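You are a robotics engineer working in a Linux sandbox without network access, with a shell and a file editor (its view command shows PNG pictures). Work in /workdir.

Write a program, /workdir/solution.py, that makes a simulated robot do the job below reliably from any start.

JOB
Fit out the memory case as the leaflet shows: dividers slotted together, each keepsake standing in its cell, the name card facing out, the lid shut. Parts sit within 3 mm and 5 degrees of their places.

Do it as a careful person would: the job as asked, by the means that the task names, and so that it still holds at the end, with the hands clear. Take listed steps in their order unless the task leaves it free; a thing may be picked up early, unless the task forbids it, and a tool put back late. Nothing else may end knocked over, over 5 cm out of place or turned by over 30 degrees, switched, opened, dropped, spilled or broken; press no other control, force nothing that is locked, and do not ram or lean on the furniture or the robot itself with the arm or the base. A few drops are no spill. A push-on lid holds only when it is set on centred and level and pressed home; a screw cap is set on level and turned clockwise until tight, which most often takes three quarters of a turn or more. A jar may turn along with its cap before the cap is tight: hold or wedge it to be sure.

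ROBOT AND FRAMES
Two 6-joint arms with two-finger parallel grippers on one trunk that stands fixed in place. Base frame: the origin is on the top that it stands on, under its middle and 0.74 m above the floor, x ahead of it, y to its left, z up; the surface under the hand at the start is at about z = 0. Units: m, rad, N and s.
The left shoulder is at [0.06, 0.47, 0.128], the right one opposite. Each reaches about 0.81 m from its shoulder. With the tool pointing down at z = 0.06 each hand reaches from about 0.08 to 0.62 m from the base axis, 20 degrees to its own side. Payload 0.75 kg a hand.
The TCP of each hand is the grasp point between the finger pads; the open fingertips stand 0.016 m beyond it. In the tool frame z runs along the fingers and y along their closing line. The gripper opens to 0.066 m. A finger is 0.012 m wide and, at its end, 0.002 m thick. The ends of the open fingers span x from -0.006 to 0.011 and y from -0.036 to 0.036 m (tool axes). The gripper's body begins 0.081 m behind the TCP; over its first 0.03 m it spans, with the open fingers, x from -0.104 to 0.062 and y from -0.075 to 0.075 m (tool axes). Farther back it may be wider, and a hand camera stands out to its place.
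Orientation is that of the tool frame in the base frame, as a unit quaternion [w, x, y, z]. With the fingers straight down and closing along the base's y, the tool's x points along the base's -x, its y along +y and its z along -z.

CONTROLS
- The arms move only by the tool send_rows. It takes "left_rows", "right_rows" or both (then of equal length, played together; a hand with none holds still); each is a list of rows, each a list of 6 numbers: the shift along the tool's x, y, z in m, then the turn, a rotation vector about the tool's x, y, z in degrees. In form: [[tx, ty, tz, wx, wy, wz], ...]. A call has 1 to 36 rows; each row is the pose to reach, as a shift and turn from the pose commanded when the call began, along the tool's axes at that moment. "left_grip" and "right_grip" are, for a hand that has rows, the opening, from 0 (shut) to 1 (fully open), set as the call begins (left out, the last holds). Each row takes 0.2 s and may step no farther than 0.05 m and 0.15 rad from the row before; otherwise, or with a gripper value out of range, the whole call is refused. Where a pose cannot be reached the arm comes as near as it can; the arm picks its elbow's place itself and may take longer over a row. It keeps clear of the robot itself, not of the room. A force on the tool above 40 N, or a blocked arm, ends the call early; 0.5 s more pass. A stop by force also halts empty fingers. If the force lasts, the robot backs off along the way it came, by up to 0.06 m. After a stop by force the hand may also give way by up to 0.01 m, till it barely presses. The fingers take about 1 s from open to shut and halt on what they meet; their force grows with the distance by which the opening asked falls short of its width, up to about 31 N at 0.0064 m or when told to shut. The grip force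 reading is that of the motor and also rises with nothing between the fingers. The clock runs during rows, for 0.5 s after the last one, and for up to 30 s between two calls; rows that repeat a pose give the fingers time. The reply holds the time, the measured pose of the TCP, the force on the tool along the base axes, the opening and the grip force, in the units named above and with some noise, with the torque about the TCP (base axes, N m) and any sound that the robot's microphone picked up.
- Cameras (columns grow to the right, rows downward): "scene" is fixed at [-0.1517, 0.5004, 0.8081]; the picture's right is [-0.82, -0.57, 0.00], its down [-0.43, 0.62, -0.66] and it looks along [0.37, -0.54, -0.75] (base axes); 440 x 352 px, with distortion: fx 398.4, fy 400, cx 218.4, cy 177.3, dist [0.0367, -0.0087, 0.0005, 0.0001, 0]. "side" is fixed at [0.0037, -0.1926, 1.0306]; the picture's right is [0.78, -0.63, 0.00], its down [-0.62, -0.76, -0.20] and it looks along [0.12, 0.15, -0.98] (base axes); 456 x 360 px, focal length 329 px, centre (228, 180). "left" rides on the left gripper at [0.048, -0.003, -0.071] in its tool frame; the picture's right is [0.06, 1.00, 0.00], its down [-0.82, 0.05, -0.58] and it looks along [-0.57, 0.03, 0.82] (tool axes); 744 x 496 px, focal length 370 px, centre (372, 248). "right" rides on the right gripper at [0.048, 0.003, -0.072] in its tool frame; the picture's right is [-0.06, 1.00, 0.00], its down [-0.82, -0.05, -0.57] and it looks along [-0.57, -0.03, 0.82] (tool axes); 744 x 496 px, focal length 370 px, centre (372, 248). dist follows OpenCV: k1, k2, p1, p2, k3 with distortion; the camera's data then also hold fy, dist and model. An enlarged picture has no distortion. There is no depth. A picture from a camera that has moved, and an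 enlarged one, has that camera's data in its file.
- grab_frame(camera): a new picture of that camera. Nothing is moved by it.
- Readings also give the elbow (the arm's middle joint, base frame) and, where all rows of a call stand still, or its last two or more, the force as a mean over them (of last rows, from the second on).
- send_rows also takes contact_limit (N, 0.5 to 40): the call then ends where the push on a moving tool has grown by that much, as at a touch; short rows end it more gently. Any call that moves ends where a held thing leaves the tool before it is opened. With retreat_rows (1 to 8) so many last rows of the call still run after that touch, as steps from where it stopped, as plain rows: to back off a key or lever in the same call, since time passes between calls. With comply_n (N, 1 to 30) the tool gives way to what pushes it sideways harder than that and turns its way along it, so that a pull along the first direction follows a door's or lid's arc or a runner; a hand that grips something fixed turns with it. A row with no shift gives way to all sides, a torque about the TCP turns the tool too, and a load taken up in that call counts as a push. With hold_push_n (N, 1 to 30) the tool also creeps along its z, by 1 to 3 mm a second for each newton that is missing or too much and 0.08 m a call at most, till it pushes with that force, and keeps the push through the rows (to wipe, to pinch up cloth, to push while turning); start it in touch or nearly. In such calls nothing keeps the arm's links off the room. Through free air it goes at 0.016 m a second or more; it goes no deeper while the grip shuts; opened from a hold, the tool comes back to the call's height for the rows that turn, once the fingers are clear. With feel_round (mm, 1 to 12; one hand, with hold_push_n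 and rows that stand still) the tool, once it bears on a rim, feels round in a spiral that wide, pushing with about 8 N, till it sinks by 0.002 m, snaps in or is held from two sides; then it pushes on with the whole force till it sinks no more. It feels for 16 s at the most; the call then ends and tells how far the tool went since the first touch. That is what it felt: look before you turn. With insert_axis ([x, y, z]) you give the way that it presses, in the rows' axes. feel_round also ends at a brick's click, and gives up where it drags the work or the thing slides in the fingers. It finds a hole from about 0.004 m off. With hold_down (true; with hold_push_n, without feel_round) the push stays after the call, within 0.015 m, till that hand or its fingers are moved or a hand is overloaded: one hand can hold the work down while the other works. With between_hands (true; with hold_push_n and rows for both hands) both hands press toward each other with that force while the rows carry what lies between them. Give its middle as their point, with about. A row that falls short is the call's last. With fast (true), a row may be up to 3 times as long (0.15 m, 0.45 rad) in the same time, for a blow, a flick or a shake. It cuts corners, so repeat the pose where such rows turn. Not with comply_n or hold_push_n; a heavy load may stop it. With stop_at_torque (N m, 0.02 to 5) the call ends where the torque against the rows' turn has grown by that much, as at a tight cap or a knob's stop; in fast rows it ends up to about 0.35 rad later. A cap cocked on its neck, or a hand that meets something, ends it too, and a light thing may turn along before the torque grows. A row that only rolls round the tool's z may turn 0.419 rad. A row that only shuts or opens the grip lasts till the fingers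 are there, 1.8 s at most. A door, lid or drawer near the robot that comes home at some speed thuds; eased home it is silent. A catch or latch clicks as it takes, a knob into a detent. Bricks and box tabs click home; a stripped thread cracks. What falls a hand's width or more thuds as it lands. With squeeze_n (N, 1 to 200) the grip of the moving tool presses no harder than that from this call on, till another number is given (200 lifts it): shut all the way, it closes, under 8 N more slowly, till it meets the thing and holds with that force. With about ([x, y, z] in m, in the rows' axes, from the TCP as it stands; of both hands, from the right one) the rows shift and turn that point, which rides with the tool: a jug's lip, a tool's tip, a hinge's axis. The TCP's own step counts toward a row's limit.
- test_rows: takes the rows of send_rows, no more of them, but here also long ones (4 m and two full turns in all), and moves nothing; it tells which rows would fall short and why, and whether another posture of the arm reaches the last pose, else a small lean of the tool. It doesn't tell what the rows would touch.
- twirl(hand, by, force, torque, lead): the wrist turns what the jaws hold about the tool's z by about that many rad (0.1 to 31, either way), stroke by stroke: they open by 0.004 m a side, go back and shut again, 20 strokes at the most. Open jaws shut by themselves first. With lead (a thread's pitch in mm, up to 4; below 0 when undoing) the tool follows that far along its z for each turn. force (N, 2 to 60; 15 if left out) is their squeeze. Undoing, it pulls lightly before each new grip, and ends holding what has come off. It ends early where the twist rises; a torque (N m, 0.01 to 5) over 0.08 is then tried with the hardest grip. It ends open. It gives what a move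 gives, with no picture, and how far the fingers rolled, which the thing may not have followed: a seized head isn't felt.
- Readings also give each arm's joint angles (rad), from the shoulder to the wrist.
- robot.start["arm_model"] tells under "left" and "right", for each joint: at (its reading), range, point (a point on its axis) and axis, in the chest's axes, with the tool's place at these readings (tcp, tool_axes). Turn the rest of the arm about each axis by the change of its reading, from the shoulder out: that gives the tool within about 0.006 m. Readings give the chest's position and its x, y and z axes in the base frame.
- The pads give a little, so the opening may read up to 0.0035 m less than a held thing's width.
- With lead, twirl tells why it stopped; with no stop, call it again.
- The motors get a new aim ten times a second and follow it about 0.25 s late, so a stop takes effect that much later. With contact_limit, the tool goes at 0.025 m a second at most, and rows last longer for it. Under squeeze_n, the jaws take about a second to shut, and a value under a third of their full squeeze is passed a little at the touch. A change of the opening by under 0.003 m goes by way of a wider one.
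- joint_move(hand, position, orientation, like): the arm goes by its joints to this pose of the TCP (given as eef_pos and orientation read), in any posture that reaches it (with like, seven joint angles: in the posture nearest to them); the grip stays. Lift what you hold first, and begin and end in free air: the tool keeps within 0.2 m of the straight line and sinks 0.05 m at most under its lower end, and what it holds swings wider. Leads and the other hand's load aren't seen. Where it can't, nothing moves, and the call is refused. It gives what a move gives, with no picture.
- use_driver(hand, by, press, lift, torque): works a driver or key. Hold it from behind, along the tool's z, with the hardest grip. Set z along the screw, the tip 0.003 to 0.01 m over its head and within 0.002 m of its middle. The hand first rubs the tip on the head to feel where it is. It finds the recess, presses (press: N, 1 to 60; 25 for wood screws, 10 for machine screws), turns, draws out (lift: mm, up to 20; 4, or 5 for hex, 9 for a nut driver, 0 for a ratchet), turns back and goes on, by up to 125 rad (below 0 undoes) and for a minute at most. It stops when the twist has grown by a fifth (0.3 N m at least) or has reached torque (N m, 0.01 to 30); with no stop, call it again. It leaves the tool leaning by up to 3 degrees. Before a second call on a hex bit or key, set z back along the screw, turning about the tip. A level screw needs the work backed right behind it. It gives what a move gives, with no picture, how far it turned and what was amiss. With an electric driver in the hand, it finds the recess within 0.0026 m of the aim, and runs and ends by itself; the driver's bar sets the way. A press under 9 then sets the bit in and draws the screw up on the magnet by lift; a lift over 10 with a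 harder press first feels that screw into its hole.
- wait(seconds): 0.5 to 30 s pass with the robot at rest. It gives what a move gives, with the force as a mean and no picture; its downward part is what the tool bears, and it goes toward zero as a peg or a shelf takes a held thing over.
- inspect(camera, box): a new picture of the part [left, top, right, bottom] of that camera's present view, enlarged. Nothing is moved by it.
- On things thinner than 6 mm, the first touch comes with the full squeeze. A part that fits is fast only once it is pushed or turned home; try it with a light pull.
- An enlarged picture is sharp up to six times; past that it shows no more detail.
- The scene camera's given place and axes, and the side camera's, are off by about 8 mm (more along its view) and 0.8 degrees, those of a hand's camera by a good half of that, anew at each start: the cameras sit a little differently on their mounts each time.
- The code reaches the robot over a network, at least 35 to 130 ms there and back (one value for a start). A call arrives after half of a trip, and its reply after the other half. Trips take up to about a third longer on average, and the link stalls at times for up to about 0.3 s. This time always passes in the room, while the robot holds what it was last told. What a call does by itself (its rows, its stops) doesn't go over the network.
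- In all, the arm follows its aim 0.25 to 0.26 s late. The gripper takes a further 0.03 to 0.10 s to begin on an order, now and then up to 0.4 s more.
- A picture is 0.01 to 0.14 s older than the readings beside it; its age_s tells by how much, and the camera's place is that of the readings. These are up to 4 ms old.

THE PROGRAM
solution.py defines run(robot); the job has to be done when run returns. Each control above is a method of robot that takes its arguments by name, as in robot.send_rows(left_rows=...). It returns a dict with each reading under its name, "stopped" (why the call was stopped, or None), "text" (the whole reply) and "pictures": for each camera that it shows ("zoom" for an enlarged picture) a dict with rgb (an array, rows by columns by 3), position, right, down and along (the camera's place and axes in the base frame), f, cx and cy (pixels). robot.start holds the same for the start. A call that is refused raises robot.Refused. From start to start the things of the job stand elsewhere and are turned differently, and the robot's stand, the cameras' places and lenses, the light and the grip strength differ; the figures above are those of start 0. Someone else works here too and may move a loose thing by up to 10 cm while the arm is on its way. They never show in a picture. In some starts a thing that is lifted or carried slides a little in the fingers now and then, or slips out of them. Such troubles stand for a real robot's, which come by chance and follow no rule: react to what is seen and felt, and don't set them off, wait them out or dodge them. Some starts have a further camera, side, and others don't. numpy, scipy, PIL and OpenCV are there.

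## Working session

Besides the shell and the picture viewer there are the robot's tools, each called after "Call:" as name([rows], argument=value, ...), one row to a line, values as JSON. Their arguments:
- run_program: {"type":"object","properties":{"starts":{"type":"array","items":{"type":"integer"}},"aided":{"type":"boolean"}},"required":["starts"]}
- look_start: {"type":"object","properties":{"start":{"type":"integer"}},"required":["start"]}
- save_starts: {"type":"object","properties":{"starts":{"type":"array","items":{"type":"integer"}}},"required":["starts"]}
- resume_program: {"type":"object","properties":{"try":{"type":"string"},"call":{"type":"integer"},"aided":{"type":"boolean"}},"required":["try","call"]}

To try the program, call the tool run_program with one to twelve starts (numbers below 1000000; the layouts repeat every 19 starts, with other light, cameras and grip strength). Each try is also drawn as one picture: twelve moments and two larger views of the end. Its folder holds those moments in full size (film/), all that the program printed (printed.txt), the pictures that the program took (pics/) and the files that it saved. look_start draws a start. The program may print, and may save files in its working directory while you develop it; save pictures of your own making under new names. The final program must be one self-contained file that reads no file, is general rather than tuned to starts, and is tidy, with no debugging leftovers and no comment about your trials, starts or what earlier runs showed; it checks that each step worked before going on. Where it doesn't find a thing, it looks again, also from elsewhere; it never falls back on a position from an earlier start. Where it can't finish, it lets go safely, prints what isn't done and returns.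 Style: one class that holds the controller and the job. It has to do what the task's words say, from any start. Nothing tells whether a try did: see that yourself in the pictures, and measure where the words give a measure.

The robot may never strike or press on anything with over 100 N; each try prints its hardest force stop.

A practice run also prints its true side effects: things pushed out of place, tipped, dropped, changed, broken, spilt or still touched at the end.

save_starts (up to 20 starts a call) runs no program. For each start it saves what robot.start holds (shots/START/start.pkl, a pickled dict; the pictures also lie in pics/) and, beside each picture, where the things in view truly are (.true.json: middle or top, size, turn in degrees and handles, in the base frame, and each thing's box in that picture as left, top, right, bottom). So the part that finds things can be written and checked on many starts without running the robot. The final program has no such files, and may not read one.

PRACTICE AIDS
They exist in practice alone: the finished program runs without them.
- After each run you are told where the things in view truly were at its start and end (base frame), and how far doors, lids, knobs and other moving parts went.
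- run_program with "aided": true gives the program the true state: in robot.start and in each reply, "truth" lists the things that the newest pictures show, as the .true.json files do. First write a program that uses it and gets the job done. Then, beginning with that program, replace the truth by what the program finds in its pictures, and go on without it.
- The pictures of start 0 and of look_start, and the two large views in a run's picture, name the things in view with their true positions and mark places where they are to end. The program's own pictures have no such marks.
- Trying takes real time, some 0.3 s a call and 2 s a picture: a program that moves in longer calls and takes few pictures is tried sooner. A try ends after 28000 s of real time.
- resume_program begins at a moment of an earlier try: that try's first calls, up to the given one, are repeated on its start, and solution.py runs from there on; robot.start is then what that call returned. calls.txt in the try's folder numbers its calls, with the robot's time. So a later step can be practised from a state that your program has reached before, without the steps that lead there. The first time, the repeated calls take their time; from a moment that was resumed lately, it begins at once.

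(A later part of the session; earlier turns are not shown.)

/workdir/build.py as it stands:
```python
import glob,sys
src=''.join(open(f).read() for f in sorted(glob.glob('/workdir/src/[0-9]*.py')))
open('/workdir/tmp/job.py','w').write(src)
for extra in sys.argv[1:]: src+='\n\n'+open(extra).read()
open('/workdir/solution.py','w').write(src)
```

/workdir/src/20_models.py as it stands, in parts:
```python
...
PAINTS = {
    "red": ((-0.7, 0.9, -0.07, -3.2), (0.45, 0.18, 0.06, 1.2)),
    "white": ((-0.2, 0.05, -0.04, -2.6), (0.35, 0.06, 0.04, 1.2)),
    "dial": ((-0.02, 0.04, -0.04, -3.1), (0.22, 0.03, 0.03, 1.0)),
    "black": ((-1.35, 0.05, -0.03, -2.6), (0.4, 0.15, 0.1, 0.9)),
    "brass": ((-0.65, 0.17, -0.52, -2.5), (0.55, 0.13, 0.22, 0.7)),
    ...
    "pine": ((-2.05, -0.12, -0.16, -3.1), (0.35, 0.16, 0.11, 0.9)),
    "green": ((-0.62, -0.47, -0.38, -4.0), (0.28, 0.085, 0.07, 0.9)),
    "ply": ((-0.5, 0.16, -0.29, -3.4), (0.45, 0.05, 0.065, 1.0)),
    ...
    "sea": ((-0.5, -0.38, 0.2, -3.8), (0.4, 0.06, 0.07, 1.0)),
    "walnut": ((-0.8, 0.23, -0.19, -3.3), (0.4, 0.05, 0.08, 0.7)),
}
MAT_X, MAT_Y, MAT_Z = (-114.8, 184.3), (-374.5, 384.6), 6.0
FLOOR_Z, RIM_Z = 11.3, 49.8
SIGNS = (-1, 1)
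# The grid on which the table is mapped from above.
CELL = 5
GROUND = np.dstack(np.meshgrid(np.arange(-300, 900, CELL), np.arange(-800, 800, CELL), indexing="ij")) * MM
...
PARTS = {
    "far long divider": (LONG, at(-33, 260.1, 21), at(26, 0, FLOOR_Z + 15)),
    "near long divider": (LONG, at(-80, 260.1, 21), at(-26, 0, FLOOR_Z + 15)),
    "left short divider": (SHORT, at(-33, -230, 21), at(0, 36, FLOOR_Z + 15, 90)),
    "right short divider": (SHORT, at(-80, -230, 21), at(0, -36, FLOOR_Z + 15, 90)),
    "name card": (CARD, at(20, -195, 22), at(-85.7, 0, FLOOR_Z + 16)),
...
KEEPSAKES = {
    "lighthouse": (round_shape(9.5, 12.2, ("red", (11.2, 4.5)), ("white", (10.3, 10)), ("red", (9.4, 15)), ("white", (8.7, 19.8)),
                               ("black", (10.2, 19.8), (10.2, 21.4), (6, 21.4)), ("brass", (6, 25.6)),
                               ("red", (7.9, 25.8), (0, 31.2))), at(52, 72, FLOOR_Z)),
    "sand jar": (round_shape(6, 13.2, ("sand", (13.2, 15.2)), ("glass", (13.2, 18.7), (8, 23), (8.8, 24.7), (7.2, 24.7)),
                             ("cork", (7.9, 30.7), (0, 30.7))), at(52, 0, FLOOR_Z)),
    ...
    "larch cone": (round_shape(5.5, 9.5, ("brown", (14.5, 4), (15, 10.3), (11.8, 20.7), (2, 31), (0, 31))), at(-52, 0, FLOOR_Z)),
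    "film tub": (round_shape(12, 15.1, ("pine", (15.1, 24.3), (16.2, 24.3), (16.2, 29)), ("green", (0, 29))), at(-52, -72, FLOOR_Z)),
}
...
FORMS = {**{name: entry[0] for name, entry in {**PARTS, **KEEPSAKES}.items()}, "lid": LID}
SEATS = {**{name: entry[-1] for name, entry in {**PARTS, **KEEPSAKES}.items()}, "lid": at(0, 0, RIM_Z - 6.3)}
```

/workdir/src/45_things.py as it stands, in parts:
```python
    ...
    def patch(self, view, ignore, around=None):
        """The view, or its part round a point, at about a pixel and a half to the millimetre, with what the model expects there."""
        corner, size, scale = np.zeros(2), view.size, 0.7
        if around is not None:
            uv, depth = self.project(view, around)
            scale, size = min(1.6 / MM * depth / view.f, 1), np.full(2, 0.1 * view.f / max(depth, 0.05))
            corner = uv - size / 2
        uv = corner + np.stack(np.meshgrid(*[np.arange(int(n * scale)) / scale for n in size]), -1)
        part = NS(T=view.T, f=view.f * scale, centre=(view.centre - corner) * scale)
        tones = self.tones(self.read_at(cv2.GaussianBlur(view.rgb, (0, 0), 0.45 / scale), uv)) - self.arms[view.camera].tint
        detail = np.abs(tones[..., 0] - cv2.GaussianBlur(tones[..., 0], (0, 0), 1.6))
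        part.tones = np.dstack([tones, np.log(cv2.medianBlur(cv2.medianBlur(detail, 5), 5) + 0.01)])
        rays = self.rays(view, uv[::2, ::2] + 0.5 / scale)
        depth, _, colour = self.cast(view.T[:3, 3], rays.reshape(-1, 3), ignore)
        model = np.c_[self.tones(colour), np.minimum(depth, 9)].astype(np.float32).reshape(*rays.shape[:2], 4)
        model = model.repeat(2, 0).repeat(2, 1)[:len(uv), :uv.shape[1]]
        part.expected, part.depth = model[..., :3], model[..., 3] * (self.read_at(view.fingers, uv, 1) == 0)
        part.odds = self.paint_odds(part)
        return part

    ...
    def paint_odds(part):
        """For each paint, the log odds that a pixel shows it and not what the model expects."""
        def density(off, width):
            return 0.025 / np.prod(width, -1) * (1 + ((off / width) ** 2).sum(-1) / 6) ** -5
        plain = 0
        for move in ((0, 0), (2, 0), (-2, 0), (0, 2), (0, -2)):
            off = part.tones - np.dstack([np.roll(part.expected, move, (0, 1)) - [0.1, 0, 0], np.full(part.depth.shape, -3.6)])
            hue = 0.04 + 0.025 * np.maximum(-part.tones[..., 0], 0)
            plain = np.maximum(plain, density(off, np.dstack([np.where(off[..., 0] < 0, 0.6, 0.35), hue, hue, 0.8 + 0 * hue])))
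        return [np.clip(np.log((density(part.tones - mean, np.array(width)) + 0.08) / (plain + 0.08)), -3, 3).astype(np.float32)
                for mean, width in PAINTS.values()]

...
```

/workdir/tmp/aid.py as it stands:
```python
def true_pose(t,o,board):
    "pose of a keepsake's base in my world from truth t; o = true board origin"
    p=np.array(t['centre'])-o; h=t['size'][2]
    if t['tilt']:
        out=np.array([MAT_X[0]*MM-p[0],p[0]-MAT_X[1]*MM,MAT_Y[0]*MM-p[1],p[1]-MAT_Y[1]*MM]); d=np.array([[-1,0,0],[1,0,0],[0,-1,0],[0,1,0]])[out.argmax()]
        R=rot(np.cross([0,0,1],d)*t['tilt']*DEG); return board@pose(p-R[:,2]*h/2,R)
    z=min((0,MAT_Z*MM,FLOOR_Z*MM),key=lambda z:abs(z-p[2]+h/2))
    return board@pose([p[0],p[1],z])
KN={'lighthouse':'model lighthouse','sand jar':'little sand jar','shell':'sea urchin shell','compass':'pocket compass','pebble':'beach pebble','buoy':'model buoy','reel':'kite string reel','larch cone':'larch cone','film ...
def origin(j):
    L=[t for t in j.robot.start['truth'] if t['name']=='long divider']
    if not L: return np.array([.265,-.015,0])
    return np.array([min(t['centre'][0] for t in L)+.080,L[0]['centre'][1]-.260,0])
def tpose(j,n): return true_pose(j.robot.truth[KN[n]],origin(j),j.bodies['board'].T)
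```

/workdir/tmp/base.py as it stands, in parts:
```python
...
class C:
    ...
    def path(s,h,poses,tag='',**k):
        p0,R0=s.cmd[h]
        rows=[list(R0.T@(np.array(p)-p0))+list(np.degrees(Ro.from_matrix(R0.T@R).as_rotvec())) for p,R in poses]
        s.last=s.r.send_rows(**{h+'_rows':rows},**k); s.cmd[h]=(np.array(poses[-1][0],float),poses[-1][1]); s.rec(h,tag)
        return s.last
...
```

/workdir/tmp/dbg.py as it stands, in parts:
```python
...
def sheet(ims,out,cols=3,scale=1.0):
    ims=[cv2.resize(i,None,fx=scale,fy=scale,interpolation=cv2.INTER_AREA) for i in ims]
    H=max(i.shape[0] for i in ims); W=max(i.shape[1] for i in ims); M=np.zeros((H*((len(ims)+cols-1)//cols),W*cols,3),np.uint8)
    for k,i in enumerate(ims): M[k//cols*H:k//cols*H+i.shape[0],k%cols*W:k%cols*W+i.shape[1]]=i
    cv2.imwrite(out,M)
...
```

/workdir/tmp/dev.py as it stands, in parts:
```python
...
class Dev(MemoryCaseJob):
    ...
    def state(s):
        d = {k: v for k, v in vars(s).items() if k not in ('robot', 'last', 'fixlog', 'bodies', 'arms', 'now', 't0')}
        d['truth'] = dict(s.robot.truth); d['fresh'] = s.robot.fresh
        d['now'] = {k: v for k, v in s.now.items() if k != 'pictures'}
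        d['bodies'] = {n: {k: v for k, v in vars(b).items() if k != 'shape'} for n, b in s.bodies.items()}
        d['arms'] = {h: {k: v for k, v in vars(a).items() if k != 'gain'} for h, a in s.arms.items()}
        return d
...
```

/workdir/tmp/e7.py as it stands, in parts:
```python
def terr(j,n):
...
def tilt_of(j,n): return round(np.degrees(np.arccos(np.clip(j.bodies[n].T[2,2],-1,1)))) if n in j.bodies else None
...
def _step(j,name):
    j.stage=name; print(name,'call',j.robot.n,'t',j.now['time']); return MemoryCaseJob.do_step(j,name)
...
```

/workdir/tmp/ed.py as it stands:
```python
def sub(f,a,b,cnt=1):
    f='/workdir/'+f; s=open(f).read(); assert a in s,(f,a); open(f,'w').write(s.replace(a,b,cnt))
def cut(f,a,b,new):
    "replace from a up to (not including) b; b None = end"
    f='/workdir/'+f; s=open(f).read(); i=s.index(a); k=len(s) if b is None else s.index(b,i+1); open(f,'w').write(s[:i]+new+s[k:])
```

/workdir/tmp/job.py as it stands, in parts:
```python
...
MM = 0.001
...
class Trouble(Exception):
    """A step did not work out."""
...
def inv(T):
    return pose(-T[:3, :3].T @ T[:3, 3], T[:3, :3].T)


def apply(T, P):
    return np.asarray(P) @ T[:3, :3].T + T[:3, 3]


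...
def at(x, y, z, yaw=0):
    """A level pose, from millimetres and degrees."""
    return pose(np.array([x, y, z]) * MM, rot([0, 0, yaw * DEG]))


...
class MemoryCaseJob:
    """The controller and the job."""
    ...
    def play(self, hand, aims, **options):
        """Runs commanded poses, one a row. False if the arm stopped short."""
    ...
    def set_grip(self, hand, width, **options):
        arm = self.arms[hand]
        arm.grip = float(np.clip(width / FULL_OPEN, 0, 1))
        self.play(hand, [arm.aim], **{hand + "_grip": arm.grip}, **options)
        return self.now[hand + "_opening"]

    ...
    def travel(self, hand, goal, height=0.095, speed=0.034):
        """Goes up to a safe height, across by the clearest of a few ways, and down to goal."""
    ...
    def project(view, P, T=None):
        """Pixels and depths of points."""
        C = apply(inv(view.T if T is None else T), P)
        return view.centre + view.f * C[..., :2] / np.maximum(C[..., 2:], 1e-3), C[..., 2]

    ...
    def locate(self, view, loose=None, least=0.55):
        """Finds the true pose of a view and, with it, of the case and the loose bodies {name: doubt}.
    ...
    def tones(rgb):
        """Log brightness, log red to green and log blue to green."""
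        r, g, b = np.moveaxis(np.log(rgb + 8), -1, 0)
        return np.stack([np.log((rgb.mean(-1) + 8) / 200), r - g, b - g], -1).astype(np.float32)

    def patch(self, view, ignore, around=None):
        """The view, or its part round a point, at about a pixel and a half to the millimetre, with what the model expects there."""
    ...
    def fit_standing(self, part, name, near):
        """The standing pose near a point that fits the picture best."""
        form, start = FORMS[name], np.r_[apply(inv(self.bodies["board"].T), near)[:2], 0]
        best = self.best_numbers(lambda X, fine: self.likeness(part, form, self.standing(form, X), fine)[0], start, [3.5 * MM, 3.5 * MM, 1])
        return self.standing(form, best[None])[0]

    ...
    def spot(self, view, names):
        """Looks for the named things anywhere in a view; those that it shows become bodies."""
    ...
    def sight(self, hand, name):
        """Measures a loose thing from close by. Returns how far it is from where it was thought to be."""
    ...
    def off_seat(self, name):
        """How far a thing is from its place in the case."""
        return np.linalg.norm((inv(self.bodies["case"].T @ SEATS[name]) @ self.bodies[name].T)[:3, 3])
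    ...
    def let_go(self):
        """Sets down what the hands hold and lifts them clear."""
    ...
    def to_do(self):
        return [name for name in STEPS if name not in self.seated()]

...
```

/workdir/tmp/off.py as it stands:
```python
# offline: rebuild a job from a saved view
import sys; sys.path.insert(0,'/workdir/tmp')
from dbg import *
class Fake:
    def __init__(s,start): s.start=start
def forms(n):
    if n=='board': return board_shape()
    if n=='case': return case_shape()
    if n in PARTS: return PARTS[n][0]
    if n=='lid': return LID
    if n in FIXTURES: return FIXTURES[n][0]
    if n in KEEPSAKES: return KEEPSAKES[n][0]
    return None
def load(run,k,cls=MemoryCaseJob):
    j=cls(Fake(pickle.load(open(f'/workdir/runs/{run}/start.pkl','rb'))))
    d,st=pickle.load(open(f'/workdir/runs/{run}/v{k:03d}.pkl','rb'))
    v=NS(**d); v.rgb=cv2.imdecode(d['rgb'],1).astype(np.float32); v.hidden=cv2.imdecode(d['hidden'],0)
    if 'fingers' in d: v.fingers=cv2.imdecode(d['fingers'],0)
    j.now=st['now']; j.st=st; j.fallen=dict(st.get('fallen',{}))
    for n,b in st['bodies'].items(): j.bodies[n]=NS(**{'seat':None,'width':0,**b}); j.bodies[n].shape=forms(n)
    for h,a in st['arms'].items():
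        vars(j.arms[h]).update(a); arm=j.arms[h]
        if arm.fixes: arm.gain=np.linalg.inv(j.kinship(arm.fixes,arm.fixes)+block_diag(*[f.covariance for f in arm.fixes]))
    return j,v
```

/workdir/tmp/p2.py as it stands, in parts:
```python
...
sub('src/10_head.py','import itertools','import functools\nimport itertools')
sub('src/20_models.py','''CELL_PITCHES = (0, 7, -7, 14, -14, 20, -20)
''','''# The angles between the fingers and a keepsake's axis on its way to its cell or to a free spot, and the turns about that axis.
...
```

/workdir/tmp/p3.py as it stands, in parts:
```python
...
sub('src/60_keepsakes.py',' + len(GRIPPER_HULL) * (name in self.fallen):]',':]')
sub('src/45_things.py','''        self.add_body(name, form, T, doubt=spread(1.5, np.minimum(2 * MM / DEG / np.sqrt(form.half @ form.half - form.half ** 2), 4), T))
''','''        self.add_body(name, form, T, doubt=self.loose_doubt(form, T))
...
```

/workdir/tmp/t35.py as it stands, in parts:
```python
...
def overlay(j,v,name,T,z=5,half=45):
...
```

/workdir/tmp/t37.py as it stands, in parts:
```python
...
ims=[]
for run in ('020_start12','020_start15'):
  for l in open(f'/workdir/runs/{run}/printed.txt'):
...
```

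View /workdir/tmp/a.png

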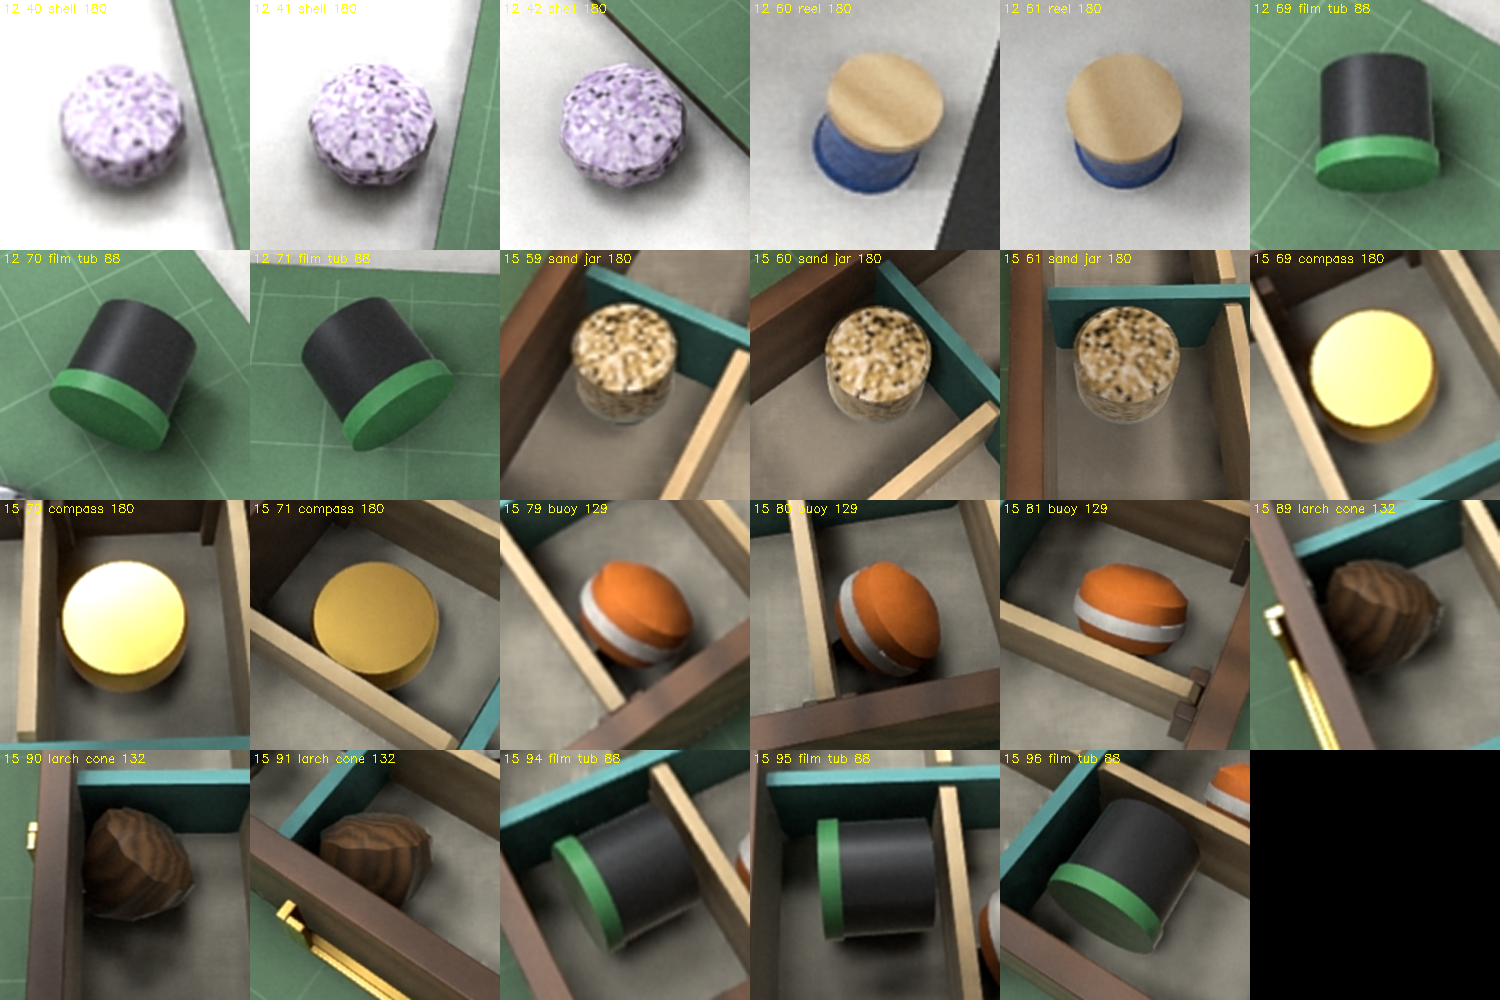

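```bash
cd /workdir && export OMP_NUM_THREADS=1 OPENBLAS_NUM_THREADS=1 && cat > tmp/t38.py <<'E'
# tones at given offsets round dropped things
import sys,re; sys.path.insert(0,'/workdir/tmp')
from off import *
for run,k,p,pts in (('020_start12',69,(138,-176,22),[(125,95),(100,95),(160,95),(125,150),(125,178)]),('020_start15',95,(-48,-59,27),[(140,105),(140,85),(140,170),(77,120)]),('020_start15',94,(-48,-59,27),[(140,120),(150,170),(85,120)]),
   ('020_start15',69,(-5,73,18),[(100,90),(125,125),(160,150)]),('020_start15',70,(-5,73,18),[(100,80),(125,125),(160,150)]),('020_start15',71,(-5,73,18),[(100,80),(125,125),(160,150)]),('020_start12',60,(325,-342,13),[(110,165),(135,100)])):
    j,v=load(run,k); j.locate(v); P=apply(j.bodies['board'].T,np.array(p)*MM); c,d=j.project(v,P); h=int(.035*v.f/d); part=j.patch(v,[],P)
    for q in pts:
        uv=c-(np.array(q)-125)/125*h; u=(uv-v.centre)/v.f*part.f+part.centre
        print(run,k,q,part.tones[int(u[1])-1:int(u[1])+2,int(u[0])-1:int(u[0])+2].mean((0,1)).round(2))
E
python3 tmp/t38.py
```

```text
020_start12 69 (125, 95) [-1.09  0.03  0.01 -3.95]
020_start12 69 (100, 95) [-0.72  0.02  0.03 -3.38]
020_start12 69 (160, 95) [-1.31  0.03  0.01 -3.65]
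020_start12 69 (125, 150) [-0.43 -0.5  -0.41 -3.1 ]
020_start12 69 (125, 178) [-1.11 -0.52 -0.45 -3.64]
020_start15 95 (140, 105) [-0.94  0.02  0.03 -4.02]
020_start15 95 (140, 85) [-1.08  0.01  0.03 -3.63]
020_start15 95 (140, 170) [-2.1   0.11 -0.12 -3.15]
020_start15 95 (77, 120) [-0.66 -0.42 -0.35 -3.47]
020_start15 94 (140, 120) [-1.38  0.04  0.03 -4.08]
020_start15 94 (150, 170) [-1.51  0.08 -0.11 -2.39]
020_start15 94 (85, 120) [-0.49 -0.44 -0.35 -3.49]
020_start15 69 (100, 90) [ 0.2   0.07 -0.41 -4.45]
020_start15 69 (125, 125) [ 0.13  0.13 -0.5  -4.51]
020_start15 69 (160, 150) [ 0.04  0.18 -0.57 -3.25]
020_start15 70 (100, 80) [ 0.32  0.02 -0.14 -4.41]
020_start15 70 (125, 125) [ 0.17  0.12 -0.48 -4.46]
020_start15 70 (160, 150) [-0.04  0.2  -0.6  -3.28]
020_start15 71 (100, 80) [-0.45  0.23 -0.64 -4.26]
020_start15 71 (125, 125) [-0.42  0.23 -0.64 -4.38]
020_start15 71 (160, 150) [-0.53  0.24 -0.64 -3.75]
020_start12 60 (110, 165) [-0.82 -0.16  0.32 -3.52]
020_start12 60 (135, 100) [-0.2   0.18 -0.28 -4.06]
```

```bash
cd /workdir && export OMP_NUM_THREADS=1 OPENBLAS_NUM_THREADS=1 && python3 - <<'E'
import sys; sys.path.insert(0,'tmp')
from ed import *
sub('src/20_models.py','''    "green": (''','''    "moss": ((-1.6, -0.4, -0.33, -2.8), (0.35, 0.12, 0.1, 0.9)),
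    "green": (''')
sub('src/20_models.py','''(0.4, 0.05, 0.08, 0.7)),
}
''','''(0.4, 0.05, 0.08, 0.7)),
    "charcoal": ((-1.15, 0.03, 0.01, -3.7), (0.3, 0.04, 0.04, 0.8)),
    "gold": ((-0.1, 0.17, -0.53, -4.2), (0.35, 0.07, 0.14, 0.7)),
}
# What paints that are in the shade on a standing thing look like when it lies and the light falls on them.
LIT = {"pine": "charcoal", "moss": "green", "navy": "blue", "brass": "gold"}
''')
sub('src/20_models.py','''("pine", (15.1, 24.3), (16.2, 24.3), (16.2, 29)), ("green", (0, 29))), at(-52, -72, FLOOR_Z)),''','''("pine", (15.1, 24.3)), ("moss", (16.2, 24.3), (16.2, 29)), ("green", (0, 29))),
                 at(-52, -72, FLOOR_Z)),''')
sub('src/45_things.py','''        part.odds = self.paint_odds(part)
''','''        odds, lit = self.paint_odds(part), LIT if self.fallen.keys() & set(ignore) else {}
        part.odds = [np.maximum(odds[paint], odds[lit.get(paint, paint)]) for paint in PAINTS]
''')
sub('src/45_things.py','''        return [np.clip(np.log((density(part.tones - mean, np.array(width)) + 0.08) / (plain + 0.08)), -3, 3).astype(np.float32)
                for mean, width in PAINTS.values()]''','''        return {paint: np.clip(np.log((density(part.tones - mean, np.array(width)) + 0.08) / (plain + 0.08)), -3, 3).astype(np.float32)
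                for paint, (mean, width) in PAINTS.items()}''')
E
python3 build.py; (python3 tmp/t29.py 020_start12 'tub|reel' > tmp/o0.txt;  python3 tmp/t36.py 'film tub' | tail -1 >> tmp/o0.txt ) & python3 tmp/t29.py 020_start15 'tub|compass|reel' > tmp/o1.txt; wait; cat tmp/o0.txt tmp/o1.txt
```

```text
reel 60 err [-0.3 -0.   0.4] tilt 178 true 180 [2299.      2.36    1.  ] 3.5s
reel 61 err [0.1 0.1 0.4] tilt 178 true 180 [2170.      2.49    1.  ] 3.4s
film tub 69 err [ 0.6 -0.2 -0.1] tilt 86 true 88 [2331.      2.25    1.  ] 3.8s
film tub 70 err [ 0.7 -0.2 -0. ] tilt 85 true 88 [2230.     2.2    1. ] 3.3s
film tub 71 err [ 0.7 -0.2 -0.1] tilt 86 true 88 [2349.      2.39    1.  ] 3.5s
[0.423 2.463 0.45  2.429 0.524 2.455] [0.552 0.095 0.535 0.094 0.532 0.092]
compass 69 err [-1.2 -1.4  4.7] tilt 161 true 180 [2321.      2.36    1.  ] 3.0s
compass 70 err [-0.9 -2.3  7.1] tilt 149 true 180 [1393.      1.46    1.  ] 2.9s
compass 71 err [-1.5 -0.5  1.1] tilt 176 true 180 [2254.      2.58    0.92] 2.9s
reel 84 err [0.6 2.1 0.3] tilt 0 true 0 [1937.      2.08    1.  ] 3.3s
reel 85 err [-0.4  2.1  0.3] tilt 0 true 0 [1774.      1.98    1.  ] 3.7s
reel 86 err [0.4 0.1 0.3] tilt 0 true 0 [1934.      2.24    1.  ] 3.5s
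film tub 94 err [2.  1.4 1.1] tilt 93 true 88 [2046.      2.29    1.  ] 3.8s
film tub 95 err [2.1 0.1 1.3] tilt 94 true 88 [2083.      2.52    1.  ] 3.8s
film tub 96 err [2.5 2.5 2.1] tilt 97 true 88 [1775.      1.96    1.  ] 3.8s
```

```bash
cd /workdir && export OMP_NUM_THREADS=1 OPENBLAS_NUM_THREADS=1 && cat > tmp/t39.py <<'E'
import sys; sys.path.insert(0,'/workdir/tmp')
from t35 import *
ims=[]
for k in (84,85,86):
    j,v=load('020_start15',k); print(j.locate(v)); B=j.bodies['board'].T; near=apply(B,np.array([-51,87,24])*MM)
    for f in (0,1):
        j.fallen={'reel':B} if f else {}
        part=j.patch(v,['reel'],near); T=j.fit_standing(part,'reel',near); print(k,f,(inv(B)@T)[:3,3]*1000,(inv(B)@j.bodies['case'].T)[:3,3]*1000); ims.append(overlay(j,v,'reel',T))
sheet(ims,'tmp/a.png',6)
for name in ('reel','film tub','compass','lighthouse'):
  R=[]
  for run,k,n,m,t,look in D:
    if n!=name or run<'021': continue
    j,v=load(run,k); j.locate(v); mid=apply(j.bodies[n].T,FORMS[n].middle); r=[]
    for f in (0,1):
        j.fallen={n:j.bodies[n].T} if f else {}
        part=j.patch(v,[n],mid); T=j.fit_standing(part,n,mid); r.append((inv(j.bodies['case'].T@SEATS[n])@T)[:2,3]*1000)
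    R.append(r[1]-r[0])
  print(name,np.round(R,1).tolist())
E
python3 tmp/t39.py
```

```text
True
84 0 [-51.21   87.354  11.3  ] [-0.638 -0.729  0.005]
84 1 [-50.7    89.057  11.3  ] [-0.638 -0.729  0.005]
True
85 0 [-50.937  88.11   11.3  ] [-0.65  -0.705  0.003]
85 1 [-51.422  89.25   11.3  ] [-0.65  -0.705  0.003]
True
86 0 [-50.919  86.791  11.3  ] [-0.598 -0.514 -0.001]
86 1 [-50.501  87.301  11.3  ] [-0.598 -0.514 -0.001]
reel [[0.2, -0.0], [-0.5, 0.2], [0.3, -0.0], [0.4, -0.1], [0.4, -0.1], [0.4, -0.1]]
film tub [[0.1, -0.0], [0.1, -0.0], [0.1, -0.0], [0.3, 0.0], [0.2, -0.0], [0.1, -0.0]]
compass [[-0.0, -0.0], [-0.0, -0.0], [-0.0, -0.0], [-0.0, 0.0], [0.0, -0.0], [0.0, 0.0], [0.0, -0.0], [-0.0, 0.0], [-0.0, 0.0]]
lighthouse [[-0.0, 0.0], [0.0, -0.0], [-0.0, -0.0], [0.0, -0.0], [0.0, 0.0], [-0.0, -0.0]]
```

View /workdir/tmp/a.png

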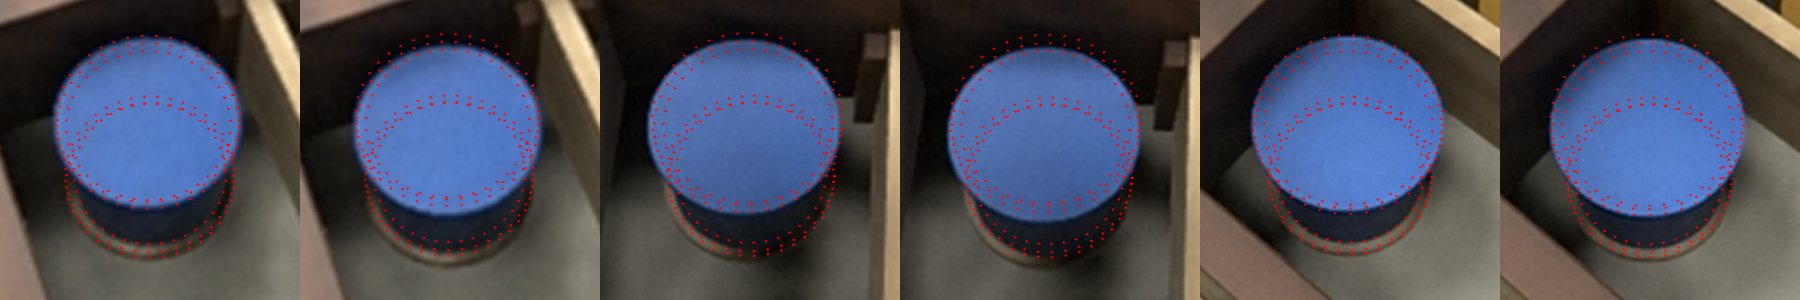

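```bash
cd /workdir && python3 - <<'E'
import sys; sys.path.insert(0,'tmp')
from ed import *
sub('src/20_models.py',' "navy": "blue",','')
E
cat > tmp/e9.py <<'E'
# practice of the recovery: opens the fingers on the way. start//1000: 1 keepsakes, 2 flat parts and lid, 3 both
START=int(os.getcwd().split('start')[-1]); RNG=np.random.default_rng(START); MODE=START//1000
DROPS={}
if MODE in (1,3): DROPS.update({str(n):RNG.uniform(.1,1) for n in RNG.choice(list(KEEPSAKES),5 if MODE==1 else 3,replace=False)})
if MODE in (2,3): DROPS.update({str(n):RNG.uniform(.1,1) for n in [RNG.choice(list(PARTS)[:2]),RNG.choice(list(PARTS)[2:4]),'name card','lid']})
if MODE==4: DROPS.update({str(n):RNG.uniform(.1,.6) for n in ['near long divider','right short divider','name card']})
print('drops',{k:round(v,2) for k,v in DROPS.items()})
TN={**KN,'far long divider':'long divider','near long divider':'long divider','left short divider':'short divider','right short divider':'short divider','name card':'seaside name card','lid':'glazed lid'}
SKIP=set()
def _play(j,hand,aims,**o):
    n=j.arms[hand].held
    if n in DROPS and len(aims)>7 and getattr(j,'travelling',0):
        k=max(int(len(aims)*DROPS.pop(n)),2); MemoryCaseJob.play(j,hand,aims[:k],**o); print('   DROP',n,'from',(apply(inv(j.bodies['board'].T)@j.bodies[n].T,FORMS[n].middle)*1000).round(),'call',j.robot.n)
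        j.set_grip(hand,j.now[hand+'_opening']+.009); j.set_grip(hand,0)
        return True
    return MemoryCaseJob.play(j,hand,aims,**o)
def _travel(j,*a,**k):
    j.travelling=1
    try: return MemoryCaseJob.travel(j,*a,**k)
    finally: j.travelling=0
def tline(j,n):
    ts=[t for t in j.robot.log[-1][3].get('truth',[]) if t['name']==TN[n]]
    if not ts: return ''
    me=apply(inv(j.bodies['board'].T)@(j.bodies[n].T if n in j.bodies else j.fallen.get(n,np.eye(4))),FORMS[n].middle)
    t=min(ts,key=lambda t:np.linalg.norm(np.array(t['centre'])-origin(j)-me))
    return f"me {(me*1000).round()} tilt {tilt_of(j,n)} | true {((np.array(t['centre'])-origin(j))*1000).round()} tilt {t['tilt']} yaw {t['yaw']}"
def _spot2(j,view,names):
    names=list(names); t=time.time(); MemoryCaseJob.spot(j,view,names)
    print(f'   spot v{j.nv} {view.camera}','' if getattr(view,'located',1) else 'UNLOCATED',[(n,n in j.bodies,tline(j,n)) if n in j.fallen else n for n in names if n in j.bodies or n in j.fallen],f'{time.time()-t:.0f}s')
def _sight2(j,hand,name):
    d=MemoryCaseJob.sight(j,hand,name)
    print(f'   sight v{j.nv} moved {d*1000:.1f} off',round(j.off_seat(name)*1000,1),tline(j,name) if name in j.fallen else terr(j,name) or '','' if getattr(j.last,'located',1) else 'UNLOCATED'); return d
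def planned(f):
    def g(j,name):
        t=time.time()
        try: p=f(j,name)
        except Trouble:
            print(f'   no plan {time.time()-t:.0f}s v{j.nv}'); j.noplan=getattr(j,'noplan',0)+1; pickle.dump(j.state(),open(f'noplan{j.nv:03d}.pkl','wb'))
            if j.noplan>1: raise KeyError('no plan')
            raise
        if name in j.fallen: print(f'   plan {time.time()-t:.0f}s',p.hand,'pinch' if getattr(p,'pinch',0) else '','lean',round(np.degrees(np.arccos(-(j.bodies[name].T@p.take)[2,2]))),*(['to',((inv(j.bodies['board'].T)@p.goal)[:3,3]*1000).round(),'tilt',round(np.degrees(np.arccos(min(p.goal[2,2],1))))] if name in KEEPSAKES else []))
        return p
    return g
def _step2(j,name):
    j.noplan=0
    try: _step(j,name)
    except (Trouble,KeyError) as t:
        print('GAVE UP',name,repr(t)); SKIP.add(name); j.let_go()
        if name in PARTS and name!='name card': raise Trouble('no dividers')
Dev.play=_play; Dev.travel=_travel; Dev.spot=_spot2; Dev.sight=_sight2; Dev.do_step=_step2
Dev.plan_keepsake=planned(MemoryCaseJob.plan_keepsake); Dev.plan_part=planned(MemoryCaseJob.plan_part); Dev.plan_lid=planned(MemoryCaseJob.plan_lid)
Dev.to_do=lambda j:[n for n in MemoryCaseJob.to_do(j) if n not in SKIP]
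E
python3 build.py tmp/dev.py tmp/aid.py tmp/e7.py tmp/e9.py; python3 -c "
for s in range(1000,1019): print(s,s%19,end='; ')
print()
for s in range(4000,4019): print(s,s%19,end='; ')"
```

```text
1000 12; 1001 13; 1002 14; 1003 15; 1004 16; 1005 17; 1006 18; 1007 0; 1008 1; 1009 2; 1010 3; 1011 4; 1012 5; 1013 6; 1014 7; 1015 8; 1016 9; 1017 10; 1018 11; 
4000 10; 4001 11; 4002 12; 4003 13; 4004 14; 4005 15; 4006 16; 4007 17; 4008 18; 4009 0; 4010 1; 4011 2; 4012 3; 4013 4; 4014 5; 4015 6; 4016 7; 4017 8; 4018 9; 
```

Call:
run_program(starts=[1014,4000], aided=true)

```text
start 1014: the program ran to its end; ended at 774 s after 439 calls; force stops 0; side effects: none; picture: runs/024_start1014/film.png
truly, at the start (base frame, m): long divider middle [0.185, 0.245, 0.021], turned -90.0 degrees; short divider middle [0.185, -0.245, 0.021], turned -90.0 degrees; long divider middle [0.232, 0.245, 0.021], turned -90.0 degrees; short divider middle [0.232, -0.245, 0.021], turned -90.0 degrees; model lighthouse middle [0.386, -0.43, 0.016], turned 8.0 degrees; little sand jar middle [0.112, -0.116, 0.016], turned 43.0 degrees; sea urchin shell middle [0.449, -0.218, 0.017], turned -68.0 degrees; pocket compass middle [0.231, -0.361, 0.013], turned -173.0 degrees; beach pebble middle [0.412, -0.056, 0.016], turned -110.0 degrees; model buoy middle [0.394, -0.251, 0.021], turned 164.0 degrees; kite string reel middle [0.534, -0.283, 0.013], turned 58.0 degrees; larch cone middle [0.449, -0.281, 0.022], turned 77.0 degrees; green-topped film tub middle [0.412, 0.012, 0.021], turned 50.0 degrees; glazed lid middle [0.358, 0.25, 0.021], turned -90.0 degrees; seaside name card middle [0.285, -0.21, 0.022], turned -90.0 degrees; memory case middle [0.262, -0.015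, 0.028], turned -90.0 degrees
truly, at the end (base frame, m): long divider middle [0.239, -0.014, 0.026], turned -90.0 degrees; short divider middle [0.265, -0.05, 0.026], turned 179.0 degrees; long divider middle [0.291, -0.014, 0.026], turned -90.0 degrees; short divider middle [0.265, 0.022, 0.026], turned 180.0 degrees; model lighthouse middle [0.318, 0.057, 0.027], turned -171.0 degrees; little sand jar middle [0.328, -0.007, 0.027], turned -28.0 degrees; sea urchin shell middle [0.316, -0.086, 0.022], turned -103.0 degrees; pocket compass middle [0.263, -0.101, 0.018], turned 164.0 degrees; beach pebble middle [0.309, -0.03, 0.028], turned -134.0 degrees; model buoy middle [0.394, -0.251, 0.021], turned 164.0 degrees; kite string reel middle [0.215, 0.058, 0.024], turned 118.0 degrees; larch cone middle [0.213, -0.016, 0.027], turned 62.0 degrees; green-topped film tub middle [0.212, -0.086, 0.026], turned 65.0 degrees; glazed lid middle [0.267, -0.015, 0.059], turned -90.0 degrees; seaside name card middle [0.18, -0.013, 0.028], turned -91.0 degrees; cream keepsake tray middle [0.402, 0.74, 0.013], turned -90.0 degrees
 sight v94 moved 1.1 off 223.3 ([-0.6, 0.5, 0.0], 'tilt', 0) 
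   sight v95 moved 0.3 off 223.1 ([-0.6, 0.8, 0.0], 'tilt', 0) 
   grasp left 30.2 of 32.4 13.0 [ 0.51 -0.15  1.2   0.09  0.03 -0.09] pitch 0 call 336
   DROP film tub from [ -4. -22. 129.] call 338
   [call 339] ['heard: thud']
Mishap: the film tub slipped out of the fingers.
   spot v98 left  [('film tub', True, 'me [ 6. 15. 26.] tilt 0 | true [ 6. 16. 26.] tilt 0 yaw 76.0')] 3s
   plan 16s left  lean 15 to [-53. -72.  11.] tilt 0
   sight v99 moved 1.0 off 106.4 me [ 7. 16. 26.] tilt 0 | true [ 6. 16. 26.] tilt 0 yaw 76.0 
   sight v100 moved 0.5 off 106.8 me [ 7. 17. 26.] tilt 0 | true [ 6. 16. 26.] tilt 0 yaw 76.0 
   grasp left 29.7 of 32.4 16.1 [ 0.41 -1.39  6.77 -0.45 -0.41 -0.23] pitch 15 call 353
Mishap: the film tub slipped out of the fingers.
   spot v103 left  [('film tub', True, 'me [-3.  8. 26.] tilt 0 | true [-4.  8. 26.] tilt 0 yaw 66.0')] 3s
   plan 14s right  lean 0 to [-52. -71.  11.] tilt 0
   sight v104 moved 0.7 off 92.3 me [-4.  8. 26.] tilt 0 | true [-4.  8. 26.] tilt 0 yaw 66.0 
   sight v105 moved 0.2 off 92.4 me [-4.  8. 26.] tilt 0 | true [-4.  8. 26.] tilt 0 yaw 66.0 
   grasp right 30.0 of 32.4 12.1 [ 1.14 -0.89 -1.47 -0.55  0.06  0.13] pitch 0 call 370
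   put [ 0.2  0.2 -1.1] tilt 0 30.0 [0.7, 1.1, 5.7] call 381
   sight v107 moved 0.6 off 0.8 me [-53. -71.  26.] tilt 0 | true [-53. -71.  26.] tilt 0 yaw 65.0 
name card call 385 t 692.2
   sight v108 moved 0.3 off 223.1  
   sight v109 moved 0.1 off 223.0  
   grasp right 0.8 of 2.0 32.2 [0.06 0.39 0.57 0.1  0.06 0.03] pitch 0 call 395
      change [ 0.8 -0.6 -0.3  0.2  0.1 -0. ]       [[0.4, -3.5, 42.1], [0.5, -3.5, 41.3]] [48. 53.] c 400 v 111
      change [ 0.8 -0.7 -1.1 -1.6  0.   0. ]       [[2.1, -0.8, 15.9], [2.1, -0.8, 14.4]] [30. 35.] c 407 v 113
       [[0.3, 0.5, 0.4], [0.5, 0.5, 0.5]] [28. 28.] c 412 v 114
lid call 412 t 730.9
   sight v115 moved 0.6 off 282.2 ([0.3, 0.1, -0.4], 'tilt', 0) 
   sight v116 moved 0.3 off 282.0 ([0.3, 0.4, -0.3], 'tilt', 0) 
   grasp left 21.0 of 22.0 32.8 [-0.6  -0.93 -0.76 -0.33  0.37  0.16] pitch 0 call 423
       [[-2.0, 2.5, 14.1], [-0.6, 2.5, 19.0], [-2.0, 1.5, 15.0], [-0.6, 1.4, 19.9]] [241. 250.] c 427 v 117
       [[1.6, -0.3, -0.7], [1.7, -0.3, -0.1], [1.6, -0.4, -0.5], [1.7, -0.4, 0.1]] [241. 248.] c 433 v 118
       [[1.6, -0.2, -0.6], [1.8, -0.2, -0.1], [1.6, -0.3, -0.5], [1.8, -0.3, 0.0]] [272. 275.] c 437 v 119
calls 439 views 119 robot time 773.8 real 1545

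start 4000: the program ran to its end; ended at 990 s after 651 calls; force stops 0; side effects: none; picture: runs/024_start4000/film.png
truly, at the start (base frame, m): long divider middle [0.185, 0.245, 0.021], turned -90.0 degrees; short divider middle [0.185, -0.245, 0.021], turned -90.0 degrees; long divider middle [0.232, 0.245, 0.021], turned -90.0 degrees; short divider middle [0.232, -0.245, 0.021], turned -90.0 degrees; model lighthouse middle [0.432, -0.151, 0.022], turned 27.0 degrees; little sand jar middle [0.343, -0.29, 0.022], turned 25.0 degrees; sea urchin shell middle [0.412, 0.08, 0.017], turned 170.0 degrees; pocket compass middle [0.444, -0.215, 0.013], turned 34.0 degrees; beach pebble middle [0.442, -0.079, 0.016], turned 129.0 degrees; model buoy middle [0.138, -0.251, 0.017], turned -144.0 degrees; kite string reel middle [0.514, -0.317, 0.013], turned 94.0 degrees; larch cone middle [0.065, -0.165, 0.016], turned -109.0 degrees; green-topped film tub middle [0.397, 0.03, 0.021], turned 177.0 degrees; glazed lid middle [0.369, 0.298, 0.021], turned 82.0 degrees; seaside name card middle [0.285, -0.21, 0.022], turned -90.0 degrees; memory case middle [0.262, -0.015, 0.028], turned -90.0 degrees
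truly, at the end (base frame, m): long divider middle [0.239, -0.015, 0.026], turned -90.0 degrees; short divider middle [0.265, -0.052, 0.026], turned 180.0 degrees; long divider middle [0.291, -0.016, 0.026], turned -90.0 degrees; short divider middle [0.266, 0.02, 0.026], turned -180.0 degrees; model lighthouse middle [0.319, 0.056, 0.027], turned -17.0 degrees; little sand jar middle [0.317, -0.016, 0.027], turned -9.0 degrees; sea urchin shell middle [0.317, -0.087, 0.022], turned 110.0 degrees; pocket compass middle [0.264, 0.056, 0.018], turned -26.0 degrees; beach pebble middle [0.264, -0.016, 0.021], turned 99.0 degrees; model buoy middle [0.265, -0.088, 0.026], turned -176.0 degrees; kite string reel middle [0.213, 0.055, 0.024], turned 79.0 degrees; larch cone middle [0.215, -0.016, 0.027], turned 161.0 degrees; green-topped film tub middle [0.213, -0.088, 0.026], turned -137.0 degrees; glazed lid middle [0.266, -0.016, 0.059], turned 90.0 degrees; seaside name card middle [0.268, -0.208, 0.014], turned -90.0 degrees; pink twine spool middle [0.625, -0.55, 0.025], turned 90.0 degrees
2.0 32.5 [-0.04  0.3   0.31  0.1  -0.09 -0.33] pitch 0 call 586
   DROP name card from [  21. -193.   85.] call 588
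Mishap: the name card slipped out of the fingers.
   spot v138 right  [('name card', False, 'me [  22. -192.   87.] tilt None | true [   3. -193.   14.] tilt 116 yaw -90.0')] 1s
   spot v139 right  [('name card', False, 'me [  22. -192.   87.] tilt None | true [   3. -193.   14.] tilt 116 yaw -90.0')] 2s
   spot v140 right  [('name card', False, 'me [  22. -192.   87.] tilt None | true [   3. -193.   14.] tilt 116 yaw -90.0')] 1s
   spot v141 right  [('name card', True, 'me [ 233. -134.   56.] tilt 141 | true [   3. -193.   14.] tilt 116 yaw -90.0')] 1s
   plan 2s right pinch lean 52
   sight v142 moved 5.1 off 344.3 me [ 232. -131.   57.] tilt 147 | true [   3. -193.   14.] tilt 116 yaw -90.0 UNLOCATED
   sight v143 moved 3.4 off 344.7 me [ 233. -131.   56.] tilt 150 | true [   3. -193.   14.] tilt 116 yaw -90.0 UNLOCATED
   plan 2s right pinch lean 60
   sight v144 moved 2.0 off 343.7 me [ 231. -132.   55.] tilt 150 | true [   3. -193.   14.] tilt 116 yaw -90.0 UNLOCATED
   sight v145 moved 1.8 off 344.9 me [ 232. -132.   54.] tilt 149 | true [   3. -193.   14.] tilt 116 yaw -90.0 UNLOCATED
   grasp right 0.0 of 50.0 24.8 [ 1.48  0.61 -0.67  0.17 -0.24  0.05] pitch 90 call 615
Mishap: the name card is not between the fingers.
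   spot v148 right  [('name card', True, 'me [228.  14.  83.] tilt 114 | true [   3. -193.   14.] tilt 116 yaw -90.0')] 2s
   plan 2s right pinch lean 57
   spot v149 right UNLOCATED [('name card', True, 'me [221.  12.  76.] tilt 130 | true [   3. -193.   14.] tilt 116 yaw -90.0')] 2s
   sight v149 moved inf off 309.7 me [221.  12.  76.] tilt 130 | true [   3. -193.   14.] tilt 116 yaw -90.0 UNLOCATED
   no plan 0s v149
Mishap: no hand can take the name card to its place.
   no plan 0s v149
GAVE UP name card KeyError('no plan')
lid call 622 t 943.5
   sight v150 moved 0.7 off 332.8 ([0.2, -0.0, -0.3], 'tilt', 0) 
   sight v151 moved 0.1 off 332.7 ([0.2, -0.0, -0.3], 'tilt', 0) 
   grasp left 21.0 of 22.0 32.7 [ 1.5  -0.95  2.04 -0.2  -0.18  0.01] pitch 0 call 634
       [[-0.6, 2.2, 12.4], [-1.4, 2.2, 16.7], [-0.6, 2.8, 12.2], [-1.4, 2.8, 16.6]] [205. 216.] c 638 v 152
       [[1.7, 0.1, -0.3], [1.2, 0.1, -0.0], [1.7, 0.5, -0.2], [1.2, 0.5, 0.1]] [198. 210.] c 645 v 153
       [[1.5, -0.1, -0.1], [1.3, -0.1, 0.1], [1.5, 0.1, -0.1], [1.3, 0.1, 0.1]] [225. 247.] c 649 v 154
calls 651 views 154 robot time 990.0 real 1524
```

```bash
cd /workdir; sed -n '1p;/^lighthouse/,/^film tub/p' runs/024_start1014/printed.txt | cut -c1-190
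```

```text
drops {'buoy': 0.31, 'pebble': 0.86, 'compass': 0.68, 'shell': 0.63, 'film tub': 0.61}
lighthouse call 153 t 249.3
   sight v59 moved 0.0 off 491.1 ([0.3, -0.5, 0.0], 'tilt', 0) 
   sight v60 moved 0.0 off 491.1 ([0.3, -0.5, 0.0], 'tilt', 0) 
   grasp right 21.3 of 20.8 16.0 [ 0.19  0.23 -1.02  0.28 -0.01 -0.08] pitch 0 call 163
   put [-0.5 -0.3  0.2] tilt 3 21.3 [0.8, 3.1, 6.1] call 179
   sight v62 moved 0.2 off 0.3 ([-0.4, 0.4, 0.0], 'tilt', 0) 
sand jar call 183 t 290.0
   sight v63 moved 0.1 off 228.0 ([0.3, -0.2, 0.0], 'tilt', 0) 
   sight v64 moved 0.1 off 227.9 ([0.3, -0.3, 0.0], 'tilt', 0) 
   grasp right 25.8 of 26.4 15.8 [ 0.08 -0.45 -0.56  0.22 -0.15 -0.18] pitch 0 call 192
   put [1.  0.  0.2] tilt 0 25.8 [0.7, 0.4, 5.5] call 201
   sight v66 moved 1.4 off 1.5 ([0.0, 0.3, 0.0], 'tilt', 0) 
shell call 205 t 322.5
   sight v67 moved 0.1 off 185.9 ([0.0, 0.1, 0.0], 'tilt', 0) 
   sight v68 moved 0.1 off 185.8 ([0.1, 0.0, 0.0], 'tilt', 0) 
   grasp right 33.6 of 34.6 12.5 [ 0.01  2.42  3.03  0.67 -0.08  0.43] pitch 0 call 215
   DROP shell from [ 107. -130.   75.] call 217
Mishap: the shell slipped out of the fingers.
   spot v71 right  [('shell', True, 'me [ 107. -130.   17.] tilt 0 | true [ 107. -130.   17.] tilt 0 yaw -104.0')] 2s
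   plan 2s right  lean 0 to [ 52. -72.  11.] tilt 0
   sight v72 moved 0.5 off 80.5 me [ 107. -130.   17.] tilt 0 | true [ 107. -130.   17.] tilt 0 yaw -104.0 
   sight v73 moved 0.1 off 80.6 me [ 107. -130.   17.] tilt 0 | true [ 107. -130.   17.] tilt 0 yaw -104.0 
   grasp right 33.6 of 34.6 13.0 [ 0.28 -0.45  0.13  0.   -0.27 -0.05] pitch 0 call 231
   put [ 0.   0.  -0.5] tilt 0 33.6 [0.5, -0.1, 6.1] call 238
   sight v75 moved 1.1 off 0.9 me [ 51. -72.  22.] tilt 0 | true [ 51. -72.  22.] tilt 0 yaw -103.0 
compass call 242 t 383.2
   sight v76 moved 0.6 off 418.7 ([-0.4, 0.0, 0.0], 'tilt', 0) 
   sight v77 moved 0.1 off 418.7 ([-0.3, -0.0, 0.0], 'tilt', 0) 
   grasp right 33.3 of 34.6 15.7 [-0.18  0.15 -0.72 -0.15  0.23  0.14] pitch 0 call 250
   DROP compass from [ -8. -87.  73.] call 252
Mishap: the compass slipped out of the fingers.
   spot v80 right  [('compass', True, 'me [ -2. -87.  18.] tilt 0 | true [ -2. -87.  18.] tilt 0 yaw 164.0')] 3s
   no plan 37s v80
Mishap: no hand can take the compass to its cell.
   no plan 34s v80
GAVE UP compass KeyError('no plan')
pebble call 257 t 412.1
   sight v81 moved 1.0 off 152.9 ([-0.2, -0.2, 0.0], 'tilt', 0) 
   sight v82 moved 0.1 off 152.9 ([-0.2, -0.1, 0.0], 'tilt', 0) 
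   grasp right 34.4 of 35.4 12.0 [ 0.86  0.1   0.02 -0.05 -0.16  0.03] pitch 0 call 267
   DROP pebble from [30. -9. 73.] call 269
Mishap: the pebble slipped out of the fingers.
   spot v85 right  [('pebble', True, 'me [ 39. -20.  32.] tilt 77 | true [ 43. -17.  28.] tilt 51 yaw -130.0')] 3s
   no plan 18s v85
Mishap: no hand can take the pebble to its cell.
   no plan 17s v85
GAVE UP pebble KeyError('no plan')
sand jar call 274 t 465.4
   no plan 84s v85
Mishap: no hand can take the sand jar to its cell.
   no plan 88s v85
GAVE UP sand jar KeyError('no plan')
buoy call 274 t 465.4
   no plan 67s v85
Mishap: no hand can take the buoy to its cell.
   no plan 70s v85
GAVE UP buoy KeyError('no plan')
reel call 274 t 465.4
   sight v86 moved 1.6 off 465.9 ([1.5, -0.2, 0.0], 'tilt', 0) 
   sight v87 moved 0.9 off 466.8 ([0.7, 0.3, 0.0], 'tilt', 0) 
   grasp right 26.3 of 30.2 12.4 [-0.13  0.56  1.95  0.05  0.12 -0.06] pitch 0 call 284
   put [ 0.7 -0.2 -0. ] tilt 0 26.3 [1.6, 1.9, 3.9] call 294
   sight v89 moved 1.2 off 1.0 ([0.2, 0.3, 0.0], 'tilt', 0) 
larch cone call 298 t 529.7
   sight v90 moved 0.2 off 355.5 ([0.3, -0.0, 0.0], 'tilt', 0) 
   sight v91 moved 0.2 off 355.7 ([0.2, 0.2, 0.0], 'tilt', 0) 
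   grasp right 28.6 of 30.0 12.9 [ 0.9   0.54 -0.05  0.09 -0.22  0.08] pitch 0 call 308
   put [-0.5 -0.9 -1.6] tilt 1 28.6 [-0.8, -0.5, 5.1] call 317
   sight v93 moved 1.1 off 1.2 ([0.1, -0.0, 0.0], 'tilt', 0) 
film tub call 321 t 558.1
```

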